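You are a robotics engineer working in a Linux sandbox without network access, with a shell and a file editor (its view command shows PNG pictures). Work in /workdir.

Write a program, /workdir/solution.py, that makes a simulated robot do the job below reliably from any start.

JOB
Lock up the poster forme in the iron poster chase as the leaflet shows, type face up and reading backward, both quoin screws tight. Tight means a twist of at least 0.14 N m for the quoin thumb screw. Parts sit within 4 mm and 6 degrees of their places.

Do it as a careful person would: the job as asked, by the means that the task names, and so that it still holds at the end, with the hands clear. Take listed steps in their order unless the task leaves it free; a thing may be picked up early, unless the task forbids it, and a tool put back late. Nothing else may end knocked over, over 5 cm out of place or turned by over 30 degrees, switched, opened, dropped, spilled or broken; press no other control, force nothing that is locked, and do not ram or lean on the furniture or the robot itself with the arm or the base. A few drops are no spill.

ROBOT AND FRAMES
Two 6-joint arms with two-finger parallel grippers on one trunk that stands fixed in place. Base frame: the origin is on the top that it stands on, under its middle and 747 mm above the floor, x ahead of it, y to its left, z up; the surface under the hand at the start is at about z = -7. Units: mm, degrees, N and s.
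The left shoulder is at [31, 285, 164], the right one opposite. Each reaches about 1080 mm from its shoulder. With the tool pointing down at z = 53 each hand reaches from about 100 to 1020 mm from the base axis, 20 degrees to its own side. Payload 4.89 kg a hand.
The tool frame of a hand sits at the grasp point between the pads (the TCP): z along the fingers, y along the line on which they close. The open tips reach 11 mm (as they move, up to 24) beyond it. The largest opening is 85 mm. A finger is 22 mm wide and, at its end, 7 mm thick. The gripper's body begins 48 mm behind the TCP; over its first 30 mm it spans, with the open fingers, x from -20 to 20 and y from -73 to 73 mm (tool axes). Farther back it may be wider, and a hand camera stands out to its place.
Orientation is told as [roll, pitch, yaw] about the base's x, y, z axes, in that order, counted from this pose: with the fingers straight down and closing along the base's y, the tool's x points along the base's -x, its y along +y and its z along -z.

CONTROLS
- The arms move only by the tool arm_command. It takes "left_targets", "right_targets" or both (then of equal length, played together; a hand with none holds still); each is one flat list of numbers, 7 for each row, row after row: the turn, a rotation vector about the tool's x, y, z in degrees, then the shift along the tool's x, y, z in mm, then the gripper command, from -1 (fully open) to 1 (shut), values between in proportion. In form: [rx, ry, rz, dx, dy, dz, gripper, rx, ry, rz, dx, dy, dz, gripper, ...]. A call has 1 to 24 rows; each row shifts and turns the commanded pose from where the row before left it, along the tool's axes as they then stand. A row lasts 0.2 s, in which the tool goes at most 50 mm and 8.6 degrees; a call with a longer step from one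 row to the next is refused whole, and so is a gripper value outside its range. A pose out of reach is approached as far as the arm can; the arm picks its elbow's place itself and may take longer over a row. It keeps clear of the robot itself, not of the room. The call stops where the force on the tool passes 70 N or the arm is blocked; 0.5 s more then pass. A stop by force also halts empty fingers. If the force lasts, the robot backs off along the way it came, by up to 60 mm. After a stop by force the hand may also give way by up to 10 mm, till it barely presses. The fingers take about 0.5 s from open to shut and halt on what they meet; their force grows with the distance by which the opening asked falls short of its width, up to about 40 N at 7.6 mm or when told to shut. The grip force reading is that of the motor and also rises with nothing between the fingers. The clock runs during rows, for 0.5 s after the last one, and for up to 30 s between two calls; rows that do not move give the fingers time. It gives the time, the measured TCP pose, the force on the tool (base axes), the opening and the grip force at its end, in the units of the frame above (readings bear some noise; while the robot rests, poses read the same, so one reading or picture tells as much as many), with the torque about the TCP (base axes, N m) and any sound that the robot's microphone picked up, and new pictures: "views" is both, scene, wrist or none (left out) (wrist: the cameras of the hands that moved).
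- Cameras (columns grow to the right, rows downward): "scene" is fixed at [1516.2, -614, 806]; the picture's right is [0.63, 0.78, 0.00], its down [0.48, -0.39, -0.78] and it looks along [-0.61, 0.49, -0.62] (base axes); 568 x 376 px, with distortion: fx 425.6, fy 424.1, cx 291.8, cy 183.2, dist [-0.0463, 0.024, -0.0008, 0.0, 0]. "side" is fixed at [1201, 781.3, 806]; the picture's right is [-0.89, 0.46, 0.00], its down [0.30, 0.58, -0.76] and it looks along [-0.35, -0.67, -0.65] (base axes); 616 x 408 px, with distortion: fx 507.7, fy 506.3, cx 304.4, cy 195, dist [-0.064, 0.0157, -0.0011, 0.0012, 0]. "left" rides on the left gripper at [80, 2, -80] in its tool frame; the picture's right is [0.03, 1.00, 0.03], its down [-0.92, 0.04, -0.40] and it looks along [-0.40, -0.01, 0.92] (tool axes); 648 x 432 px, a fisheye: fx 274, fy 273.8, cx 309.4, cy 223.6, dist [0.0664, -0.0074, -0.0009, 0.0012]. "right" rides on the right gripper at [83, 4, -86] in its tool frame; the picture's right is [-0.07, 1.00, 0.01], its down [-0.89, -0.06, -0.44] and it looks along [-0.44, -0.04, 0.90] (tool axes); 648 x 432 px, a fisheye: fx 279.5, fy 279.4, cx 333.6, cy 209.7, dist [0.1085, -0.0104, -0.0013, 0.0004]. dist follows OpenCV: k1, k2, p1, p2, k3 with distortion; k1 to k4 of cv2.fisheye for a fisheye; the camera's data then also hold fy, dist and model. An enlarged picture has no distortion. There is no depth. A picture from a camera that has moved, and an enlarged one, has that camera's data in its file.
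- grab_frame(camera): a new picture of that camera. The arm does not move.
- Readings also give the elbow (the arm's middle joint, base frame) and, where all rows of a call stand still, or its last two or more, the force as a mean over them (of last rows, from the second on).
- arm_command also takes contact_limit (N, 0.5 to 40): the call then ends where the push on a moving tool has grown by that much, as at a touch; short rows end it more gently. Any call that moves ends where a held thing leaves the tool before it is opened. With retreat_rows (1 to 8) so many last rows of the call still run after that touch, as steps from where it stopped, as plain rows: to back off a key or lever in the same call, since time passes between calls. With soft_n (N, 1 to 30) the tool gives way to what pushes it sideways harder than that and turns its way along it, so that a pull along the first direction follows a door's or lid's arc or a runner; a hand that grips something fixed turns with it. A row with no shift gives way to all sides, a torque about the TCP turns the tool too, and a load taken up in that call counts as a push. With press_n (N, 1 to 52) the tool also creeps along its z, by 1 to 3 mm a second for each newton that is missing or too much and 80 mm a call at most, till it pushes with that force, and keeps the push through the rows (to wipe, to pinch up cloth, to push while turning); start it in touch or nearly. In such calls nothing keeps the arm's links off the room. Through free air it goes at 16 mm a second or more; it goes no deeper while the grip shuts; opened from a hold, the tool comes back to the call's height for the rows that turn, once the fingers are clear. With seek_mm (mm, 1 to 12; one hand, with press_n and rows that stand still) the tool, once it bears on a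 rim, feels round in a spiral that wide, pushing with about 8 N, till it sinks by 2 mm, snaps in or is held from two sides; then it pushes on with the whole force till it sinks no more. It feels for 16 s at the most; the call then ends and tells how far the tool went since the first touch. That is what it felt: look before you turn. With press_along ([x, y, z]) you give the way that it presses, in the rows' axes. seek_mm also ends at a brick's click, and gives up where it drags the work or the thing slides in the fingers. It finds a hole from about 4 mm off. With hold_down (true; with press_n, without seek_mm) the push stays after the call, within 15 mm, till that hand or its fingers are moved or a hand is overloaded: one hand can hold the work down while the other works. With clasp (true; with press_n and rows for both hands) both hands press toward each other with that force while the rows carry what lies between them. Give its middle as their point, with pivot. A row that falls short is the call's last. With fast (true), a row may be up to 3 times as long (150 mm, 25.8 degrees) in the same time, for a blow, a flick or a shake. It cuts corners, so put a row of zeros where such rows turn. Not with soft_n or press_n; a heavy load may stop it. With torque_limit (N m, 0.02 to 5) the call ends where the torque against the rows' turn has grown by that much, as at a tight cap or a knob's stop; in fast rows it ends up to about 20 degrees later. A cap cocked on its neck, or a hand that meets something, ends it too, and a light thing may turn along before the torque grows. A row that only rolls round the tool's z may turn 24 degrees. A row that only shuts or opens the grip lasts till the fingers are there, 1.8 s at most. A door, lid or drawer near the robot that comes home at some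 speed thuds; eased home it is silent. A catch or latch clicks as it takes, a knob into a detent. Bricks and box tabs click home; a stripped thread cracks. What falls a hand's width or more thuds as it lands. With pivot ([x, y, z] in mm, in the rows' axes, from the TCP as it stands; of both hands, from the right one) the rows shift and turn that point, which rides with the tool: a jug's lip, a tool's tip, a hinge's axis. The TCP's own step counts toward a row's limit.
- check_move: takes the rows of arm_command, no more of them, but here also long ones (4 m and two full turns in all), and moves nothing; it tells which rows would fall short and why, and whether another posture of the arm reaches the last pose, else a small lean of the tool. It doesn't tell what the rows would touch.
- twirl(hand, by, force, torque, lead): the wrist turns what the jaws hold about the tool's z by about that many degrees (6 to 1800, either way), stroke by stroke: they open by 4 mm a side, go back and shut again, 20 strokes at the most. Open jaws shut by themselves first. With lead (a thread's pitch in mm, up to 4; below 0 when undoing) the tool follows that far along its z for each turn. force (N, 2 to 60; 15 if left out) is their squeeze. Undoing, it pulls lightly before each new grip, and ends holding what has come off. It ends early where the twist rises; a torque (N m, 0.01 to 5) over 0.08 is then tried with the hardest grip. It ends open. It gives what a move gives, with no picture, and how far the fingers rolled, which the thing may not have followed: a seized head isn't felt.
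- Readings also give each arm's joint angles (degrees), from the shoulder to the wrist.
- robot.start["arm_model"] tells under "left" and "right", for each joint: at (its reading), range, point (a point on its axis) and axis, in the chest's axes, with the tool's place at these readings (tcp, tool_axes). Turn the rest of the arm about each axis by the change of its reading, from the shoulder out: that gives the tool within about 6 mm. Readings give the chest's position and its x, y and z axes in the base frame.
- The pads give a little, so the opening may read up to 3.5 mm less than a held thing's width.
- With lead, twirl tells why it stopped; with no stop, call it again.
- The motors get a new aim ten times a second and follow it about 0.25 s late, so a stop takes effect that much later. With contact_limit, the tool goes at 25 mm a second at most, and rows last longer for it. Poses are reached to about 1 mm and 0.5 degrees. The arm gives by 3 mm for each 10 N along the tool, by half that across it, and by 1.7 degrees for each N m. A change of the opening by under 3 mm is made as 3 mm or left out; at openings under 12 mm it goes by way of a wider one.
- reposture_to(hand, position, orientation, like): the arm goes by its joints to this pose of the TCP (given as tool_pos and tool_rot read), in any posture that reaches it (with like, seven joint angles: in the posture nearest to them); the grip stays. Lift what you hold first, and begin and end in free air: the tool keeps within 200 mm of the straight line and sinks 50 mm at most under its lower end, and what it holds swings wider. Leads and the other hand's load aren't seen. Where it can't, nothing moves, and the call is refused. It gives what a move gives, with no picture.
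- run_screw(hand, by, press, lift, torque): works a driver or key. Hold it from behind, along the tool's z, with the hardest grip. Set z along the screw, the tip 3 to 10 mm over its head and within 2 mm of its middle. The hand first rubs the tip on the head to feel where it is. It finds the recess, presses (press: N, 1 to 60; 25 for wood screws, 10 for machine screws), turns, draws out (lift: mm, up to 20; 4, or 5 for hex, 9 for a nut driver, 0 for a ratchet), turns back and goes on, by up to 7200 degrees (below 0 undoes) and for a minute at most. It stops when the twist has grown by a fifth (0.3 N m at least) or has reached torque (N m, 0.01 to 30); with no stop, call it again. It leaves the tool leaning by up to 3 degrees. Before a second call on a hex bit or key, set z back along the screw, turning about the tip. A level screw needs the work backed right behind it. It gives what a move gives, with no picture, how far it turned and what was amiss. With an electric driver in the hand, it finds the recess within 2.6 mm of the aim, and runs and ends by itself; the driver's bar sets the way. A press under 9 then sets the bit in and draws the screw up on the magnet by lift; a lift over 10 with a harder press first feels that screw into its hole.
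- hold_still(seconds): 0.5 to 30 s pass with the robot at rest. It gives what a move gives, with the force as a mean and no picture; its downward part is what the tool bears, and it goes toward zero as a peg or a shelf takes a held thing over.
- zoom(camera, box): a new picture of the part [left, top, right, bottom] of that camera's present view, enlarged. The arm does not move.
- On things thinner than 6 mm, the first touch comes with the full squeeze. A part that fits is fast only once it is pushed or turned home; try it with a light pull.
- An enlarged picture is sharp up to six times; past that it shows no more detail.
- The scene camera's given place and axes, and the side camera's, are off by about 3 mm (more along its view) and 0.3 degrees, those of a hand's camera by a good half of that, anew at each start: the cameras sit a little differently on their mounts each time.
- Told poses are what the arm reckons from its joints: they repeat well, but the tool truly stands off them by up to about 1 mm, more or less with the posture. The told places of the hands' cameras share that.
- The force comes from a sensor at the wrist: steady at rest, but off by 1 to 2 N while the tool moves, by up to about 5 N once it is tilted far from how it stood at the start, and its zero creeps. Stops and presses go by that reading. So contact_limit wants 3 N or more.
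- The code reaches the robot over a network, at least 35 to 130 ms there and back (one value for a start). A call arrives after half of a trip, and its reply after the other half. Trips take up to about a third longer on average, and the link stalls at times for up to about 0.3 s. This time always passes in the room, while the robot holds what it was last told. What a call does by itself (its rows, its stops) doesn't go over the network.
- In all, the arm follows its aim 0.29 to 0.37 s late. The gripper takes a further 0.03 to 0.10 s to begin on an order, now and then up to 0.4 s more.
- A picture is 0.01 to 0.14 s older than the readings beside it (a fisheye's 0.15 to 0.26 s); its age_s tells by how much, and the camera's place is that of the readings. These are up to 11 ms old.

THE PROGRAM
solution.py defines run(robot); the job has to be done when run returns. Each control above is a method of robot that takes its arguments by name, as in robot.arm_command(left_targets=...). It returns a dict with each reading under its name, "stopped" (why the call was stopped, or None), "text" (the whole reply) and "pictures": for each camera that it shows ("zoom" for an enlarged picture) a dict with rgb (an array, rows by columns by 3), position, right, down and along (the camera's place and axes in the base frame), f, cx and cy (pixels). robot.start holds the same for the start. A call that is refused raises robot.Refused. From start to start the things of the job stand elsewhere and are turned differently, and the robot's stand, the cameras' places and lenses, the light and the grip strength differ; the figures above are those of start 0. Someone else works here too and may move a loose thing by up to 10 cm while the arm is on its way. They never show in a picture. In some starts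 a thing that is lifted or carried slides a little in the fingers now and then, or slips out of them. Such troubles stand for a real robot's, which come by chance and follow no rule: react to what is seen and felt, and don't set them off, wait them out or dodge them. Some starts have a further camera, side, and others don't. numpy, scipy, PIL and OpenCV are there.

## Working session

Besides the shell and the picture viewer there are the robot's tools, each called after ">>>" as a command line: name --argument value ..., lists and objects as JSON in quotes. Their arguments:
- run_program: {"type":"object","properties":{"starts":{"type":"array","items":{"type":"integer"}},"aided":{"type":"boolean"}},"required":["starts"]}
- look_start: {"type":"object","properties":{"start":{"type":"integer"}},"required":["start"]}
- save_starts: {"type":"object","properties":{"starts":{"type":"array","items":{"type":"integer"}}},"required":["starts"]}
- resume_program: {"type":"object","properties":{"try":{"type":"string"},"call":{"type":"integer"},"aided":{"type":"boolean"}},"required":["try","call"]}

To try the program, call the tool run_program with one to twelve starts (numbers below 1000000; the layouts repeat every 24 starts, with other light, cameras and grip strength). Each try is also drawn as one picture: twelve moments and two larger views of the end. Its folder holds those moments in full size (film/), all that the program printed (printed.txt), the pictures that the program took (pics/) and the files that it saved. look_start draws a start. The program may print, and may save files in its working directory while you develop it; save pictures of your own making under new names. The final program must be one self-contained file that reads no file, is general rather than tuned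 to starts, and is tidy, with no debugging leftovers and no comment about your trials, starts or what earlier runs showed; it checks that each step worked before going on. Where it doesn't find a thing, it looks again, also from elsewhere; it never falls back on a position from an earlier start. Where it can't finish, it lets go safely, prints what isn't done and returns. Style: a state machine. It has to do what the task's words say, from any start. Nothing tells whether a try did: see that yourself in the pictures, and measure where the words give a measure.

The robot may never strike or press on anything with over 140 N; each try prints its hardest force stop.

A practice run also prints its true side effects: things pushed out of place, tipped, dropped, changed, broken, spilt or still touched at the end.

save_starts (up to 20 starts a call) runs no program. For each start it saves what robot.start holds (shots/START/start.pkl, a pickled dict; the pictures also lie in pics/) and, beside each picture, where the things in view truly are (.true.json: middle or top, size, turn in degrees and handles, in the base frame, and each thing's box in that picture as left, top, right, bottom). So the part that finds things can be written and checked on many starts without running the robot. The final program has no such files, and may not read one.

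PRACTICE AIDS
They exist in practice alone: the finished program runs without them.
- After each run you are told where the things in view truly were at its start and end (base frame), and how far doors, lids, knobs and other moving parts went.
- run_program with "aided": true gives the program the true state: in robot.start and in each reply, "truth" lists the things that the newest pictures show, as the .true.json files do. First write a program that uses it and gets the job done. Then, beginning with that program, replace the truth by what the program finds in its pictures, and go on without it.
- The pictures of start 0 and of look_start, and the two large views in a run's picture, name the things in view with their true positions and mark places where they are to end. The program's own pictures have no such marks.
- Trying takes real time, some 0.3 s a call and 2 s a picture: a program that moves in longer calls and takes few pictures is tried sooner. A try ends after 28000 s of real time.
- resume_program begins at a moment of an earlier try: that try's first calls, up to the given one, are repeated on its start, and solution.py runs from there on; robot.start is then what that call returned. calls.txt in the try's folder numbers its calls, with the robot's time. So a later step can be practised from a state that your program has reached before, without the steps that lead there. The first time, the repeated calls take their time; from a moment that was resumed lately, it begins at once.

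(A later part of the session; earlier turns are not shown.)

```bash
cd /workdir && cat src/80_job.py
```

```text
# ----------------------------------------------------------------------------
# The job, as a state machine
# ----------------------------------------------------------------------------
HALFWAY = 7
PATIENCE, TOLL = 18.0, 0.08  # for each step of the leaflet, and what each state takes of it


class State(Enum):
    GET_BEARINGS = auto()
    MEASURE_CHASE = auto()
    SURVEY = auto()
    CHOOSE = auto()
    SEARCH = auto()
    RAKE = auto()
    PLAN = auto()
    FETCH = auto()
    DELIVER = auto()
    PUSH = auto()
    LOOSEN = auto()
    TIGHTEN = auto()
    INSPECT = auto()
    RECOVER = auto()
    LEAVE = auto()
    END = auto()


class Job:
    """Each state is the method of its name, which returns the next state."""

    def __init__(self, robot):
        self.bench = Bench()
        self.rig = Rig(robot, self.bench)
        self.planner = Planner(self.rig)
        self.raking = Raking(self.planner)
        self.hands = Hands(self.planner)
        self.wide, self.searched = [], []
        self.part, self.move = None, None
        self.inspected = None
        self.margin = 8.0
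        self.raking_from = 1  # the step from which parts are brought into reach ahead of their turn
        self.spent, self.plans, self.pushes, self.stuck = Counter(), Counter(), Counter(), Counter()

    def run(self, state=State.GET_BEARINGS):
        while state is not State.END:
            self.spent[self.bench.step] += TOLL
            if self.spent[self.bench.step] > PATIENCE:
                state = State.LEAVE
            note(self,state)#D
            try:
                state = getattr(self, state.name.lower())()
            except Setback as setback:
                print(f"Setback: {setback}.")
                self.spent[self.bench.step] += setback.weight
                state = State.RECOVER

    @property
    def busy_arm(self):
        return next((arm for arm in self.rig.arms if arm.held), None)

    def get_bearings(self):
        """Find the chase and the cards from afar, with the hands raised."""
        bench, rig = self.bench, self.rig
        for arm in rig.arms:
            arm.slide(Z * max(430 - arm.pose[2, 3], 30), 40)
        afar = [View(rig.arms[0].call("grab_frame", camera=name)["pictures"][name]) for name in rig.fixed]
        self.wide += [*afar, *(rig.look_around(arm) for arm in rig.arms)]
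        sights = [find_chase(view, (100, -800), (1200, 800), 7, 5) for view in self.wide[-2 - len(afar):]]
        bench.chase, bench.scale, support = max(sights, key=last)
        print('chase',f([s[2] for s in sights],2))#D
        if support < 0.7:
            raise Setback("the chase is not in sight")
        bench.cards = find_cards(self.wide, bench.chase, bench.top)
        if len(bench.cards) < 2 and self.spent[bench.step] < 2:
            raise Setback("a card may be out of sight")
        return State.MEASURE_CHASE

    def feel_bed(self, arm):
        """The height of the chase's bed by this arm's readings, or None if it can't get there."""
        spots = lattice((-55, -20, 20, 55), (-50, -10, 30), range(0, 360, 30)).reshape(-1, 3)
        poses = self.bench.chase @ flats(*spots.T[:2], tip_reach(0), spots[:, 2]) @ DOWN
        space = self.rig.space(arm)
        rooms = np.min([space.arm_room(arm.linkage.postures(shift(Z * z) @ poses), 0) for z in (-5, 45)], 0)
        if rooms.max() < 4:
            return None
        effort = norm((arm.linkage.postures(poses) - arm.posture) * EFFORT)
        arm.asked = 0.0
        self.rig.go(arm, shift(Z * 45) @ poses[np.argmax(np.minimum(rooms, 25) - effort / 100)])
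        arm.slide(Z * -20)
        if not arm.feel(Z * -50, 3):
            raise Setback("the chase's bed was not felt")
        arm.slide(Z * 3)
        arm.feel(Z * -8, 3, 0.7)
        height = arm.pose[2, 3] - tip_reach(0)
        print('bed',arm.name,round(height,2),arm.force,round(self.bench.chase[2,3],1))#D
        arm.slide(Z * 50)
        arm.asked = WIDE
        return height

    def measure_chase(self):
        """Look at the empty chase from all sides and touch it; that also sets the hands' cameras right."""
        bench, views, heights = self.bench, [], {}
        for arm in self.rig.arms:
            own = []
            for distance in (290, 210, 210, 210):
                own += filter(None, [self.rig.visit(bench.chase[:3, 3], 150, distance, [arm], own, all_round=True)])
            if own and not views:
                spans = dict(x=14, y=14, z=12, rz=2)
                bench.chase = fit(own, CHASE.scaled(bench.scale), bench.chase, spans)[0]
            height = self.feel_bed(arm) if own else None
            if height is not None:
                heights[arm] = height
            views += own
        if not heights:
            raise Setback("the chase is out of reach")
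        bench.chase[2, 3] = next(iter(heights.values()))
        offsets = {arm: Z * (heights.get(arm, bench.chase[2, 3]) - bench.chase[2, 3]) for arm in self.rig.arms}
        bench.chase, bench.scale, support, hands = calibrate(views, bench.chase, bench.scale, offsets)
        print('calibrated',round(support,2),round(bench.scale,3),[h[1].round(1) for h in hands.values()])#D
        if support < 0.7:
            raise Setback("the chase was not seen well")
        for arm, (correction, offset) in hands.items():
            arm.correction, arm.offset = correction, offset
        exact = [view for view in self.wide if view.arm]
        for view in exact:
            view.arm.correct(view)
        bench.cards = max(find_cards(self.wide, bench.chase, bench.top, exact), bench.cards, key=len)
        bench.lay_out()
        return State.SURVEY

    def survey(self):
        """Find all the loose parts from above; those that seem toppled are left for a closer look."""
        bench, views = self.bench, []
        for spot in ((400, -60), (0, -150), (-400, -40)):
            views += filter(None, [self.rig.visit(carry(bench.chase, [*spot, 0]), 270, 420)])
        corners = Box.between([-700, -420, 0], [700, 330, 0]).at(bench.chase).points(1e4)
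        identify(Chart(views, corners.min(0), corners.max(0), 2), bench.parts, bench.top, bench.low(), ANY_WAY_UP)
        pickle.dump([pack(v) for v in views],open('survey.pkl','wb')); print('missing',[p.kind for p in bench.parts if p.pose is None])#D
        bench.note_extent()
        for part in bench.loose():
            if part.pose[2, 2] < 0.9:
                part.forget()
        return State.CHOOSE

    def choose(self):
        """Decide what the first step of the leaflet that is still open needs."""
        bench = self.bench
        self.part = next((part for part in bench.steps if part.pose is None), None)
        if self.part:
            return State.SEARCH
        if self.busy_arm:
            return State.RAKE
        locks = {quoin: (stick, screw) for stick, quoin, screw in bench.locks()}
        for quoin, (_, screw) in locks.items():
            screw.place[:2, 3] = (quoin.pose if quoin.near_place(15, 6) else quoin.place)[:2, 3]
        for bench.step, self.part in enumerate(bench.steps):
            part = self.part
            stick, screw = locks.get(part, (None, None))
            slack = 6 if part.kind == "screw" else 3.3 if part.home or part in map(first, locks.values()) else 2.5
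            if part.near_place(slack + self.leniency(part), 3 + self.leniency(part)):
                continue
            if screw and screw.near_place(6, 3) and part.near_place(15, 6):
                screw.home = False
                continue
            if part.kind in ("quoin", "screw") and self.inspected != part.kind:
                return State.INSPECT
            if stick and not stick.home:
                self.part = stick
                return State.PUSH
            if part.kind not in ("quoin", "screw") and part.near_place(WITHIN_A_PUSH, 8 + 6 * (part.kind in GLYPHS)):
                return State.PUSH
            return State.RAKE if self.wanted_nearer() else State.PLAN
        self.part = next((screw for _, screw in locks.values() if not screw.home), None)
        if self.part:
            return State.TIGHTEN
        return State.LEAVE if self.inspected == "all" else State.INSPECT

    def leniency(self, part):
        """What several pushes have not taken up is left for the quoins to close."""
        return np.interp(self.pushes[part], (2, 7), (0, 3))

    def wanted_nearer(self):
        """The parts out of reach that are needed now or in this half of the forme."""
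        bench = self.bench
        needed = bench.steps[bench.step:HALFWAY if bench.step < HALFWAY else None]
        needed = needed if bench.step >= self.raking_from else needed[:1]
        far = [part for part in bench.loose() if not (bench.in_chase(part.middle) or self.planner.in_reach(part))]
        lacking = Counter(part.kind for part in needed) - Counter(part.kind for part in bench.loose(far))
        return [part for part in far if part.kind in lacking]

    def search(self):
        """Look for a lost part: round the spot where it was last seen, and then all over the bench."""
        bench, part = self.bench, self.part
        spots = [carry(bench.chase, [x, y, 0]) for x in (0, -240, -480, 240, 480) for y in (-200, 70 * bool(x))]
        if part.last_seen is not None:
            spots = sorted([part.last_seen, *spots], key=lambda spot: norm(spot - part.last_seen))
        for spot in spots:
            centre, views = np.array([*spot[:2], bench.top]), []
            for _ in range(1 + (spot is part.last_seen or bench.in_chase(spot))):
                views += filter(None, [self.rig.visit(centre, 190, 290, shun=[*views, *self.searched])])
            self.searched += views
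            if views:
                bench.take_stock(views, centre, [arm.held for arm in self.rig.arms])
            if part.pose is not None:
                self.searched.clear()
                print('  found',f([*part.pose[:3,3],heading(part.pose[:,0])],0),f(part.pose[2,2],2))#D
                return State.CHOOSE
        raise Setback(f"the {part.name} was not found", 7)

    def rake(self):
        """Bring parts into reach, one stroke at a time; get a rake if the fingers won't do."""
        arm, wanted = self.busy_arm, self.wanted_nearer()
        if arm:
            far = [part for part in self.bench.loose([arm.held, *wanted]) if not self.planner.in_reach(part)]
            for part in (*wanted, *far):
                strokes = (self.raking.stroke(arm, part, arm.held, arm.hold, self.margin - less) for less in (0, 2))
                stroke = next(filter(None, strokes), None)
                if stroke and (part in wanted or stroke.gain > 35):
                    return self.sweep(stroke)
            return self.free_hand(arm)
        nudges = [stroke for part in wanted for stroke in self.raking.nudges(part)]
        for stroke in nudges:
            if self.planner.in_reach(stroke.part, stroke.end):
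                return self.sweep(stroke)
        self.margin = 8.0
        self.move = next(filter(None, (self.raking.next_move(part, self.margin, 14) for part in wanted)), None)
        if self.move:
            return State.FETCH
        if self.bench.step < len(self.bench.steps) - 6 and all(part.kind != self.part.kind for part in wanted):
            self.raking_from = self.bench.step + 1
            return State.CHOOSE
        self.move = next(filter(None, self.last_resorts(wanted)), None)
        if self.move:
            return State.FETCH
        if not nudges:
            raise Setback(f"the {wanted[0].name} is out of reach", 7)
        return self.sweep(nudges[0])

    def last_resorts(self, wanted):
        """Moves for parts that no rake brings in easily: to make room round them, and to do with less of it."""
        planner, raking = self.planner, self.raking
        planner.margin = MARGIN
        yield from map(planner.clear_away, wanted)
        yield from map(planner.make_room, wanted)
        far = [other for part in wanted for other in self.bench.crowding(part)
               if other not in wanted and not planner.in_reach(other)]
        self.margin = 3.0
        yield from (raking.next_move(part, self.margin, 14) for part in (*wanted, *far))
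        planner.margin = LEAST_MARGIN
        yield from map(planner.clear_away, wanted)
        yield from (raking.next_move(part, self.margin, 0) for part in wanted)

    def sweep(self, stroke):
        self.hands.sweep(stroke)
        self.raking.idle.clear()
        return State.CHOOSE

    def free_hand(self, arm):
        self.move = self.planner.lay_down(arm)
        if self.move is None:
            raise Setback(f"there is nowhere to put the {arm.held.name} down")
        return State.DELIVER

    def plan(self):
        """Find the next move of the part, or of its twin if that is easier; failing that, make room round it."""
        part, others = self.part, self.bench.loose([self.part])
        self.plans[part] += 1
        self.planner.margin = np.interp(self.plans[part], (3, 5), (MARGIN, LEAST_MARGIN))
        for stray in (other for other in others if self.bench.plate.distance(other.middle) < -3):
            self.move = self.planner.clear_away(stray)
            if self.move:
                return State.FETCH
            if self.bench.in_chase(stray.middle) and self.stuck[stray] < 5:
                self.part = stray
                return State.LOOSEN
        self.move = self.planner.next_move(part)
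        if self.move is None and self.bench.in_chase(part.middle):
            return State.LOOSEN
        for twin in (other for other in others if other.kind == part.kind and not self.bench.in_chase(part.middle)):
            part.pose, twin.pose = twin.pose, part.pose
            move = self.planner.next_move(part)
            if move and (self.move is None or move.cost < self.move.cost):
                self.move = move
            else:
                part.pose, twin.pose = twin.pose, part.pose
        if self.move is None or (self.plans[part] > 3 and self.move.cost > 2 * DETOUR):
            self.move = self.planner.make_room(part) or self.move
        if self.move:
            return State.FETCH
        self.planner.reached[part.kind, part.pose.tobytes()] = False
        raise Setback(f"no hand can take the {part.name}")

    def fetch(self):
        print(' ',self.move.part.kind,self.move.arm.name,f([self.move.cost,self.move.grasp.cost],0),'in' if self.move.setting else 'rake' if self.move.goal is None else 'stage')#D
        self.planner.failed.append(self.move.part.pose @ self.move.grasp.pose)
        self.hands.pick(self.move.arm, self.move.part, self.move.grasp)
        self.planner.failed.clear()
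        self.pushes[self.move.part] = 0
        return State.DELIVER

    def deliver(self):
        if self.move.goal is None:
            return State.CHOOSE
        if self.move.onward:
            self.hands.hand_over(self.move)
            self.move = self.move.onward
            return State.DELIVER
        if not self.move.setting:
            self.hands.put_aside(self.move)
        elif self.move.part.kind == "screw":
            self.hands.seat(self.move)
        else:
            self.hands.put_in(self.move)
        return State.CHOOSE

    def push(self):
        """Push the part across its row or along it; the side stick leaves the foot quoin some room at first."""
        part, ((_, foot_quoin, _), (side_stick, _, _)) = self.part, self.bench.locks()
        x, y, _ = carry(inverse(part.place), part.pose[:3, 3])
        along = abs(x) > max(1.5 + self.leniency(part), -y)
        self.pushes[part] += 1
        way = -np.sign(x) * part.place[:3, 0] if along else part.place[:3, 1]
        short = (0.1 if along else 0 if foot_quoin.near_place(4, 6) else 1.8) * (part is side_stick)
        offer = self.planner.push(part, way)
        if offer:
            self.hands.push(part, way, short, *offer)
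            part.home &= not along
        elif part.near_place(3.3, 3):
            part.home = True
        else:
            offer = self.planner.drag(part, way)
            if offer is None:
                return State.PLAN
            self.hands.drag(part, *offer)
            self.hands.look_at(offer[0], part)
        return State.CHOOSE

    def loosen(self):
        """Draw a part that is stuck in the chase clear, unless a second look at it comes first."""
        part = self.part
        self.stuck[part] += 1
        attempt = self.stuck[part] - 1 - (part.pose[2, 2] > 0.9)
        offer = self.planner.drag_clear(part, attempt) if attempt >= 0 else None
        if offer:
            self.hands.drag(part, *offer)
        part.forget()
        raise Setback(f"the {part.name} is hard to take where it lies", 0.7)

    def tighten(self):
        self.hands.tighten(self.part, next(quoin for _, quoin, screw in self.bench.locks() if screw is self.part))
        self.inspected = None
        return State.CHOOSE

    def inspect(self):
        """Check all that lies in the chase."""
        bench, views = self.bench, []
        for _ in range(2):
            views += filter(None, [self.rig.visit(bench.chase[:3, 3], 120, 200, shun=views)])
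        bench.check_forme(views)
        self.inspected = self.part.kind if self.part else "all"
        return State.CHOOSE

    def recover(self):
        """Lift the hands clear, and put down what they hold."""
        for arm in self.rig.arms:
            if not arm.held and arm.asked < arm.opening - 3:
                arm.grip(arm.opening + 6)
            if arm.pose[2, 3] < self.bench.top + 75:
                arm.slide(Z * HOVER)
        if not self.bench.parts:
            return State.GET_BEARINGS
        if not self.bench.lying():
            return State.SURVEY
        self.inspected = None
        return self.free_hand(self.busy_arm) if self.busy_arm else State.CHOOSE

    def leave(self):
        """Let go, take the hands away, and tell what is not done."""
        for arm in sorted(self.rig.arms, key=lambda one: one.pose[2, 3]):
            with suppress(Setback):
                if arm.held:
                    arm.feel(Z * (self.bench.top - arm.pose[2, 3]), 3, 4)
                    self.hands.let_go(arm, 12)
                elif arm.asked < arm.opening - 3:
                    arm.grip(arm.opening + 6)
                arm.slide(Z * HOVER)
                self.rig.go(arm, arm.linkage.poses(PARKED)[0], WIDE)
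        undone = [f"the {part.name} is not in its place" for part in self.bench.steps if not part.near_place(4, 6)]
        undone += ["a screw is not tight" for part in self.bench.steps if part.kind == "screw" and not part.home]
        if not self.bench.steps:
            undone = ["the chase was not found"]
        print(f"Not done: {'; '.join(undone)}." if undone else "The forme is locked up.")
        say(f"Not done: {undone[0]}" if undone else "locked", {k:round(v) for k,v in self.spent.items() if v>2})#D
        return State.END


def run(robot):
    Job(robot).run()
```

```bash
cd /workdir && cat src/50_rig.py src/48_bench.py src/45_arm.py
```

```text
# ----------------------------------------------------------------------------
# Both arms and the cameras at the bench: getting about and taking pictures
# ----------------------------------------------------------------------------
def ball_points(centre, radius):
    return centre + radius * np.array([toward(yaw) for yaw in range(0, 360, 30)])


def surroundings(part, pose):
    """What a close picture of a part takes in; a screw's is wider, so that its knurls don't show."""
    box = part.shape.hull.at(pose)
    return np.vstack([box.grown(12).points(1e3), ball_points(box.pose[:3, 3], 130 if part.kind == "screw" else 70)])


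class Rig:
    def __init__(self, robot, bench):
        self.robot, self.bench = robot, bench
        readings = dict(robot.start)
        self.arms = [Arm(robot, name, readings) for name in ("right", "left")]
        self.fixed = [name for name in ("scene", "side") if name in robot.start["pictures"]]

    def other(self, arm):
        return self.arms[arm is self.arms[0]]

    def space(self, arm, without=()):
        """The room that this arm has while the other one is parked."""
        other = self.other(arm)
        return Space(arm.linkage, [TRUNK, *self.bench.tall()], self.bench.low([arm.held, *without]), self.bench.top,
                     other.balls(PARKED))

    def make_sure_of_room(self, arm, poses):
        if self.space(arm).arm_room(arm.linkage.postures(poses), arm.asked).min() < -3:
            raise Setback(f"the {arm.name} arm has no room where it is to go")

    def go(self, arm, pose, opening=None):
        """Take the hand through free air to a pose; the other arm makes way first."""
        arm.asked = arm.asked if opening is None else opening
        self.make_sure_of_room(arm, pose)
        other = self.other(arm)
        if norm((other.posture - PARKED) * EFFORT) > 30:
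            self.drive(other, PARKED)
        self.drive(arm, arm.linkage.postures(pose)[0])

    def drive(self, arm, posture):
        """Take an arm to a posture, past the other one as it stands."""
        other, opening = self.other(arm), max(arm.opening, arm.asked)
        space = replace(self.space(arm), other=other.balls(other.posture))
        routes = (space.route(arm.posture, posture, opening, arm.load, effort) for effort in (1, 2, 3))
        route = next((route for route in routes if route is not None), None)
        if route is None:
            raise Setback(f"the {arm.name} arm has no free way")
        stopped = arm.travel(route)
        if stopped:
            raise Setback(f"the {arm.name} arm was stopped: {stopped}", 4)

    def viewpoints(self, arm, centre, distance, without=()):
        """Poses from which the hand's camera sees a point, and how good each is (lower is better)."""
        out = unit((centre - arm.linkage.shoulder) * [1, 1, 0])
        sight = arm.mount[:3, 3] + distance * unit(Z - 0.2 * X)
        choices = lattice([0, 8, 16, 24, 32, 40, -12, -24, -36], range(0, 360, 15)).reshape(-1, 2)
        poses = np.array([shift(centre) @ turn(np.cross(out, Z) * tilt) @ turn(Z * yaw) @ DOWN @ shift(-sight)
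                          for tilt, yaw in choices])
        space, postures, opening = self.space(arm, without), arm.linkage.postures(poses), max(arm.opening, 0)
        free = space.arm_room(postures, opening) > 12
        free[free] = space.tip_room(poses[free], [*fingers(opening), *arm.load]) > 10
        eyes = (poses @ arm.mount)[:, :3, 3]
        for box in space.tall:
            free &= ~box.grown(12).hides(centre + 15 * Z, eyes) | (box.distance(centre + 15 * Z) < 22)
        slant = np.degrees(np.arccos(unit(eyes - centre)[:, 2]))
        costs = np.abs(choices[:, 0]) / 2 + slant + norm((postures - arm.posture) * EFFORT) / 40 + awkwardness(postures)
        return poses[free], costs[free]

    def zoom(self, camera, whole, points):
        """An enlarged picture of those of the points that lie in the camera's whole view."""
        pixels = whole.project(np.reshape(points, (-1, 3)))
        middle = np.clip((pixels.min(0) + pixels.max(0)) / 2, 25, whole.size - 25)
        half = np.maximum(np.ptp(pixels, axis=0) / 2, 24)
        box = [*np.maximum(middle - half, 0), *np.minimum(middle + half, whole.size - 1)]
        return self.arms[0].call("zoom", camera=camera, box=[int(side) for side in box])["pictures"]["zoom"]

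    def look(self, arm, points, at_load=False):
        """An enlarged picture of the points from where the hand is."""
        arm.play([arm.pose])
        arm.lens.pose = arm.pose @ arm.mount
        view = arm.view(self.zoom(arm.name, arm.lens, points))
        view.screens += [*self.bench.screens(), *(box.grown(2).at(arm.pose) for box in arm.load if not at_load)]
        return view

    def look_around(self, arm):
        """The whole view of a hand's camera."""
        arm.play([arm.pose])
        view = arm.view(arm.call("grab_frame", camera=arm.name)["pictures"][arm.name])
        view.screens += self.bench.screens()
        return view

    def visit(self, centre, radius, distance, arms=None, shun=(), all_round=False):
        """Take a hand over a point for a picture, away from the eyes of the views to shun; None if it can't be.

        To see the point all round, the hand is also rolled otherwise than it was for those views.
        """
        offers = []
        for arm in arms or self.arms:
            for stretch in (1, 1.25, 1.6, 2.1, 2.8, 0.8):
                for pose, cost in zip(*self.viewpoints(arm, centre, stretch * distance)):
                    likeness = sum(max(0, 110 - norm((pose @ arm.mount)[:3, 3] - view.eye)) for view in shun)
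                    likeness += sum(50 * pose[:3, 0] @ view.tool[:3, 0] for view in shun if all_round)
                    offers.append((cost + 45 * abs(np.log(stretch)) + likeness, arm, pose))
        if not offers:
            return None
        _, arm, pose = min(offers, key=lambda offer: offer[0])
        self.go(arm, pose)
        return self.look(arm, ball_points(centre, radius))


# ----------------------------------------------------------------------------
# What is known of the things on the bench
# ----------------------------------------------------------------------------
FORME = [["beech stick"], "TNIRP", ["rule"], "ELAS", ["beech stick"], ["quoin"]]
PLAY, WITHIN_A_PUSH = 0.1, 25.0


class Bench:
    def __init__(self):
        self.chase, self.scale = np.eye(4), 1.0
        self.cards, self.parts = [], []
        self.extent = np.empty((0, 2))
        self.step = 0  # the index of the first part that is not in its place

    @property
    def top(self):
        return self.chase[2, 3] - self.scale * PLATE_THICKNESS

    @property
    def plate(self):
        """The room over the chase's plate."""
        return Box.standing(*self.scale * PLATE, -PLATE_THICKNESS, 60).at(self.chase)

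    def lay_out(self):
        """List the parts in the leaflet's order, each with its place in the chase."""
        self.parts = []
        (left, head), rows = self.scale * INSIDE / 2 * [-1, 1], []

        def add(kind, x, y, z=0.0, yaw=0.0):
            self.parts.append(Part(kind, SHAPES[kind].scaled(self.scale), place=self.chase @ flat(x, y, z, yaw)))

        for row in FORME:
            right = left
            for kind in row:
                width, depth, _ = self.scale * SHAPES[kind].size + PLAY
                rows.append((kind, right + width / 2, head - depth / 2))
                right += width
            head -= depth
        right = left + self.scale * SHAPES["rule"].size[0] + 4 * PLAY
        stick = self.scale * SHAPES["side stick"].size[1]
        bosses = [(rows[-1][1] + 1.2, (head + depth - self.scale * INSIDE[1] / 2) / 2), ((right + stick - left) / 2, 0)]
        for entry in rows[:-1]:
            add(*entry)
        add("side stick", right + stick / 2, 0, yaw=90)
        add("quoin", *bosses[0])
        add("quoin", *bosses[1], yaw=90)
        for boss in bosses:
            add("screw", *boss, self.scale * BOSS_TOP)
        self.parts.append(Part("block", SHAPES["block"].scaled(self.scale)))

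    @property
    def steps(self):
        return [part for part in self.parts if part.place is not None]

    def locks(self):
        """For the foot and the side: the stick, the quoin behind it and the quoin's screw."""
        return [self.steps[-6::2], self.steps[-5::2]]

    def screens(self):
        return [one.solids[0] for one in self.cards]

    def tall(self):
        """The cards, with room at their sides, and their struts; the leaflet needs room above it too."""
        boxes = []
        for face, _, *struts in (one.solids for one in self.cards):
            extra = 13.5 * Z * (face.pose[:3, 2] @ self.chase[:3, 1] > 0)
            boxes += [Box(face.pose @ shift(extra), face.half + extra + 12 * Y), *struts]
        return boxes

    def fixtures(self):
        """The chase, the cards' feet, and the space behind the cards, where other work lies."""
        behind = Box.between([-450, 335, -20], [450, 650, 150])
        feet = [one.solids[1].at(shift(Z * (self.top + 2 - one.solids[1].pose[2, 3]))) for one in self.cards]
        return [*(box.at(self.chase) for box in (*CHASE.scaled(self.scale).solids, behind)), *feet]

    def note_extent(self):
        """The bench's top reaches at least as far as things have been seen to lie on it."""
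        boxes = [CHASE.solids[-1].at(self.chase), *(one.solids[1] for one in self.cards)]
        corners = [box.points(1e4)[:, :2] for box in (*boxes, *(part.hull for part in self.lying()))]
        corners = np.vstack([self.extent, *corners])
        self.extent = np.array([corners.min(0), corners.max(0)])

    def supports(self, points):
        """Which points are known to lie over the bench."""
        return ((points[..., :2] > self.extent[0]) & (points[..., :2] < self.extent[1])).all(-1)

    def in_chase(self, points):
        return (np.abs(carry(inverse(self.chase), points)[..., :2]) < self.scale * INSIDE / 2).all(-1)

    def ground(self, points):
        """The height of the bench, the chase's bed or the type that is set, under each point."""
        heights = np.where(self.in_chase(points), self.chase[2, 3], self.top)
        for part in self.lying(self.parts[self.step:]):
            if part.kind in (*GLYPHS, "rule"):
                over = part.hull.grown(1e3 * Z).distance(points) < 2
                heights = np.where(over, part.pose[2, 3] + part.shape.size[2], heights)
        return heights

    def settled(self, part, pose):
        """The pose in which a part comes to lie when it is let go."""
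        part = Part(part.kind, part.shape, pose)
        stand = pose @ inverse(part.rest)
        return flat(*part.middle[:2], self.ground(part.middle), heading(stand[:, 0])) @ part.rest

    def neighbours(self, part):
        return [box.grown(-0.7) for box in self.low([part]) if box.distance(part.middle) < 110]

    def shows(self, view, part, share=0.3):
        """Whether enough of a part's top is in sight."""
        top = part.shape.at(part.rest).upper_half().points
        return view.sees(carry(part.pose @ inverse(part.rest), top)).mean() > share

    def confirm(self, views, part, play):
        """Refine a part's pose by the views, or forget it if they don't bear it out."""
        rest, near = part.rest, self.neighbours(part)
        score, pose = weigh(views, part, rest, part.pose @ inverse(rest), play, near)
        guesses = [(0, 8), (0, 15)]
        if part.shape.size[0] > 100 and not self.in_chase(part.middle):
            guesses += [(lengthwise, 12) for lengthwise in range(-96, 97, 24) if lengthwise]
        for lengthwise, wider in guesses:
            if score < CLEAR:
                rival, moved = weigh(views, part, rest, part.pose @ shift(X * lengthwise) @ inverse(rest), wider, near)
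                if rival > max(score + 0.05, BELIEVABLE) + 0.07 * bool(lengthwise):
                    score, pose = rival, moved
        dump('see',views[-1],part,part.pose,[(b.pose,b.half) for b in near])#D
        if part.kind == "screw" and not part.near_place(20, 3):
            rival, tipped = weigh_screw(views, part, pose, (pose @ inverse(rest))[2, 3], near)
            if rival > max(score + 0.07, CLEAR - 0.09):
                score, pose = rival, tipped
        if part.kind in ("N", "S") and not self.in_chase(part.middle):
            rival, spun = weigh(views, part, rest, pose @ inverse(rest) @ turn(Z * 180), 1, near)
            part.lead += score - rival
            print('  lead',f([score,rival,part.lead],2))#D
            if part.lead < 0:
                score, pose, part.lead = rival, spun, -part.lead
        print('  see',part.kind,f(score,2),'moved',f((pose-part.pose)[:2,3]),f(turn_between(part.pose,pose)[2]),'at',f(carry(inverse(part.place),pose[:3,3])[:2]) if part.place is not None else '')#D
        if not look_alike(views, part, pose, score, self.parts, near) and score > BELIEVABLE - 0.1:
            part.pose = pose
        else:
            part.forget()
        return part.pose is not None

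    def take_stock(self, views, spot, held):
        """Check the parts that the views show round a spot, and look there for those that are lost."""
        for part in self.lying(held):
            clear = [view for view in views if self.shows(view, part, 0.9)]
            if clear and not self.in_chase(part.middle) and norm(part.middle - spot) < 170:
                self.confirm(clear, part, 5)
        for _, quoin, screw in self.locks():
            if screw.pose is None and quoin.near_place(15, 6):
                seats = (quoin.pose @ shift(Z * self.scale * (BOSS_TOP - depth)) for depth in (FREE_DEPTH, 10, STEM))
                score, pose = max((weigh(views, screw, np.eye(4), seat) for seat in seats), key=first)
                screw.pose = pose if score > CLEAR else None
        chart = Chart(views, spot - 230, spot + 230, 1.5)
        identify(chart, self.parts, self.top, self.low(held), FACES)
        bed = self.chase[2, 3]
        taken = [box for box in self.low(held) if box.pose[2, 3] > bed]
        identify(chart, self.parts, bed, taken, FACES, self.in_chase(chart.points(bed)))
        chart = Chart(views, spot - 170, spot + 170, 1.5)
        for part in self.steps:
            if part.pose is None and part.last_seen is not None and len(views) > 1:
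                part.pose = find_perched(chart, part, self.top, self.low(held))

    def check_forme(self, views):
        """Refine the poses of the parts in the chase; two views also show if one rides on its neighbours."""
        for part in self.lying():
            if self.in_chase(part.middle) and self.confirm(views, part, 3) and len(views) > 1 and part.kind != "screw":
                near, rest = self.neighbours(part), part.rest
                level = weigh(views, part, rest, part.pose @ inverse(rest), 1, near)[0]
                score, pose = weigh_perched(views, part, part.pose, 5, near)
                if score>level+0.06 and abs(pose[2,3]-part.pose[2,3])>2: print('  rides?',part.kind,f([level,score],2),f(pose[2,3]-part.pose[2,3]),f(norm(views[0].eye-views[1].eye),0))#D
                if score > max(level + 0.1, CLEAR) and pose[2, 3] > part.pose[2, 3] + 5:
                    part.pose = pose

    def lying(self, without=()):
        return [part for part in self.parts if part.pose is not None and part not in without]

    def loose(self, without=()):
        """The parts of the forme that have not been brought to their places yet."""
        done = [part for index, part in enumerate(self.steps)
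                if part.near_place(WITHIN_A_PUSH if index <= self.step else 6, 8)]
        return [part for part in self.lying([*without, *done]) if part.place is not None]

    def crowding(self, part):
        """The loose parts round this one, the nearest first."""
        distances = {other: part.hull.distance(other.hull.points(10)).min() for other in self.loose([part])}
        return [other for other in sorted(distances, key=distances.get) if distances[other] < 110]

    def low(self, without=()):
        return [*self.fixtures(), *(box for part in self.lying(without) for box in part.boxes())]


# ----------------------------------------------------------------------------
# One arm of the robot
# ----------------------------------------------------------------------------
class Setback(Exception):
    """A step did not work; the weight tells how much of the job's patience that uses up."""

    def __init__(self, message, weight=1.0):
        super().__init__(message)
        self.weight = weight


class Arm:
    def __init__(self, robot, name, readings):
        self.robot, self.name, self.readings = robot, name, readings
        self.linkage = Linkage(1 if name == "left" else -1)
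        self.asked = WIDE
        self.held, self.hold, self.gripped = None, None, 0.0
        self.correction, self.offset = np.eye(4), np.zeros(3)
        self.lens = View(robot.start["pictures"][name])
        self.mount = inverse(self.pose) @ self.lens.told

    def read(self, what):
        return np.array(self.readings[f"{self.name}_{what}"], float)

    @property
    def pose(self):
        roll, pitch, yaw = self.read("tool_rot")
        return flat(*(self.read("tool_pos") - self.offset), yaw) @ turn(Y * pitch) @ turn(X * roll) @ DOWN

    @property
    def posture(self):
        return self.linkage.postures(self.pose)[0]

    @property
    def opening(self):
        return float(self.read("opening"))

    @property
    def force(self):
        return self.read("contact_force")

    @property
    def load(self):
        return self.held.boxes(self.hold) if self.held else []

    def balls(self, posture):
        upper, lower = self.linkage.body(posture[None])
        load = [np.insert(box.points(30), 3, 0, 1) for box in self.load]
        hand = placed_balls(self.linkage.poses(posture), np.vstack([hand_balls(WIDE), *load]))
        return np.hstack([upper[:, ::2], lower[:, ::2], hand])[0]

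    def call(self, control, **arguments):
        try:
            reply = getattr(self.robot, control)(**arguments)
        except self.robot.Refused as refusal:
            raise Setback(f"{control} was refused: {refusal}") from None
        self.readings.update(reply)
        return reply

    def play(self, poses, **options):
        """Send the tool through the poses, one for each row. Returns why it was stopped, if it was."""
        rows = [[*turn_between(one, other), *(inverse(one) @ other)[:3, 3], 1 - 2 * self.asked / WIDE]
                for one, other in zip([self.pose, *poses], poses)]
        for index in range(0, len(rows), 24):
            targets = {f"{self.name}_targets": np.ravel(rows[index:index + 24]).tolist()}
            stopped = self.call("arm_command", **targets, **options)["stopped"]
            if self.held and self.opening < self.gripped - 3.5:
                part, self.held = self.held, None
                part.pose = self.pose @ self.hold
                part.forget()
                raise Setback(f"the {part.name} has slipped out of the jaws")
            if stopped and "blocked" in stopped:
                raise Setback(f"the {self.name} arm was blocked", 5)
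            if stopped:
                return stopped
        return None

    def straight(self, goal, stride=12.0, **options):
        start = self.pose
        way, spin = goal[:3, 3] - start[:3, 3], turn_between(start, goal)
        count = int(max(norm(way) / stride, norm(spin) / min(stride, 7))) + 1
        shares = np.arange(1, count + 1) / count
        return self.play([shift(share * way) @ start @ turn(share * spin) for share in shares], **options)

    def slide(self, way, stride=12.0, **options):
        return self.straight(shift(way) @ self.pose, stride, **options)

    def feel(self, way, force=3.0, stride=2.5):
        """Move gently; tells whether the tool met something."""
        return bool(self.slide(way, stride, contact_limit=force))

    def feel_to(self, goal, force=3.0, stride=2.5):
        """Move gently to where a pose is; tells whether the tool was held up on the way."""
        self.feel((goal - self.pose)[:3, 3], force, stride)
        return norm((goal - self.pose)[:3, 3]) > 3

    def settle(self, goal, tolerance=0.4):
        for _ in range(3):
            if norm(goal[:3, 3] - self.pose[:3, 3]) < tolerance and norm(turn_between(self.pose, goal)) < 0.4:
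                break
            if self.straight(goal):
                raise Setback(f"the {self.name} hand was held up")

    def travel(self, postures):
        poses = self.linkage.poses(postures)
        costs = [max(norm(other[:3, 3] - one[:3, 3]) / 42, norm(turn_between(one, other)) / 7.5, 1e-6)
                 for one, other in zip(poses, poses[1:])]
        progress = np.cumsum([0, *costs])
        pace = np.cumsum([0.5, *np.ones(int(progress[-1])), 0.5])
        rows = np.column_stack([np.interp(pace / pace[-1] * progress[-1], progress, column) for column in postures.T])
        return self.play(self.linkage.poses(rows))

    def grip(self, opening):
        self.asked = float(np.clip(opening, 0, WIDE))
        self.play([self.pose] * 2)

    def view(self, picture):
        view = View(picture, self.screens())
        view.arm, view.tool = self, shift(self.offset) @ self.pose
        self.correct(view)
        return view

    def correct(self, view):
        view.pose = shift(-self.offset) @ view.tool @ self.correction @ inverse(view.tool) @ view.told

    def screens(self):
        """The parts of the gripper that stand in its camera's view."""
        opening = max(self.opening, 0)
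        links = [Box.between([-21, side * (opening / 2 - 1), tip_reach(opening) - 34], [21, side * 78, -110])
                 for side in (-1, 1)]
        boxes = [*(box.grown(1.5) for box in fingers(opening)), *links, Box.between([-36, -50, -48], [36, 50, -150])]
        return [box.at(self.pose) for box in boxes]
```

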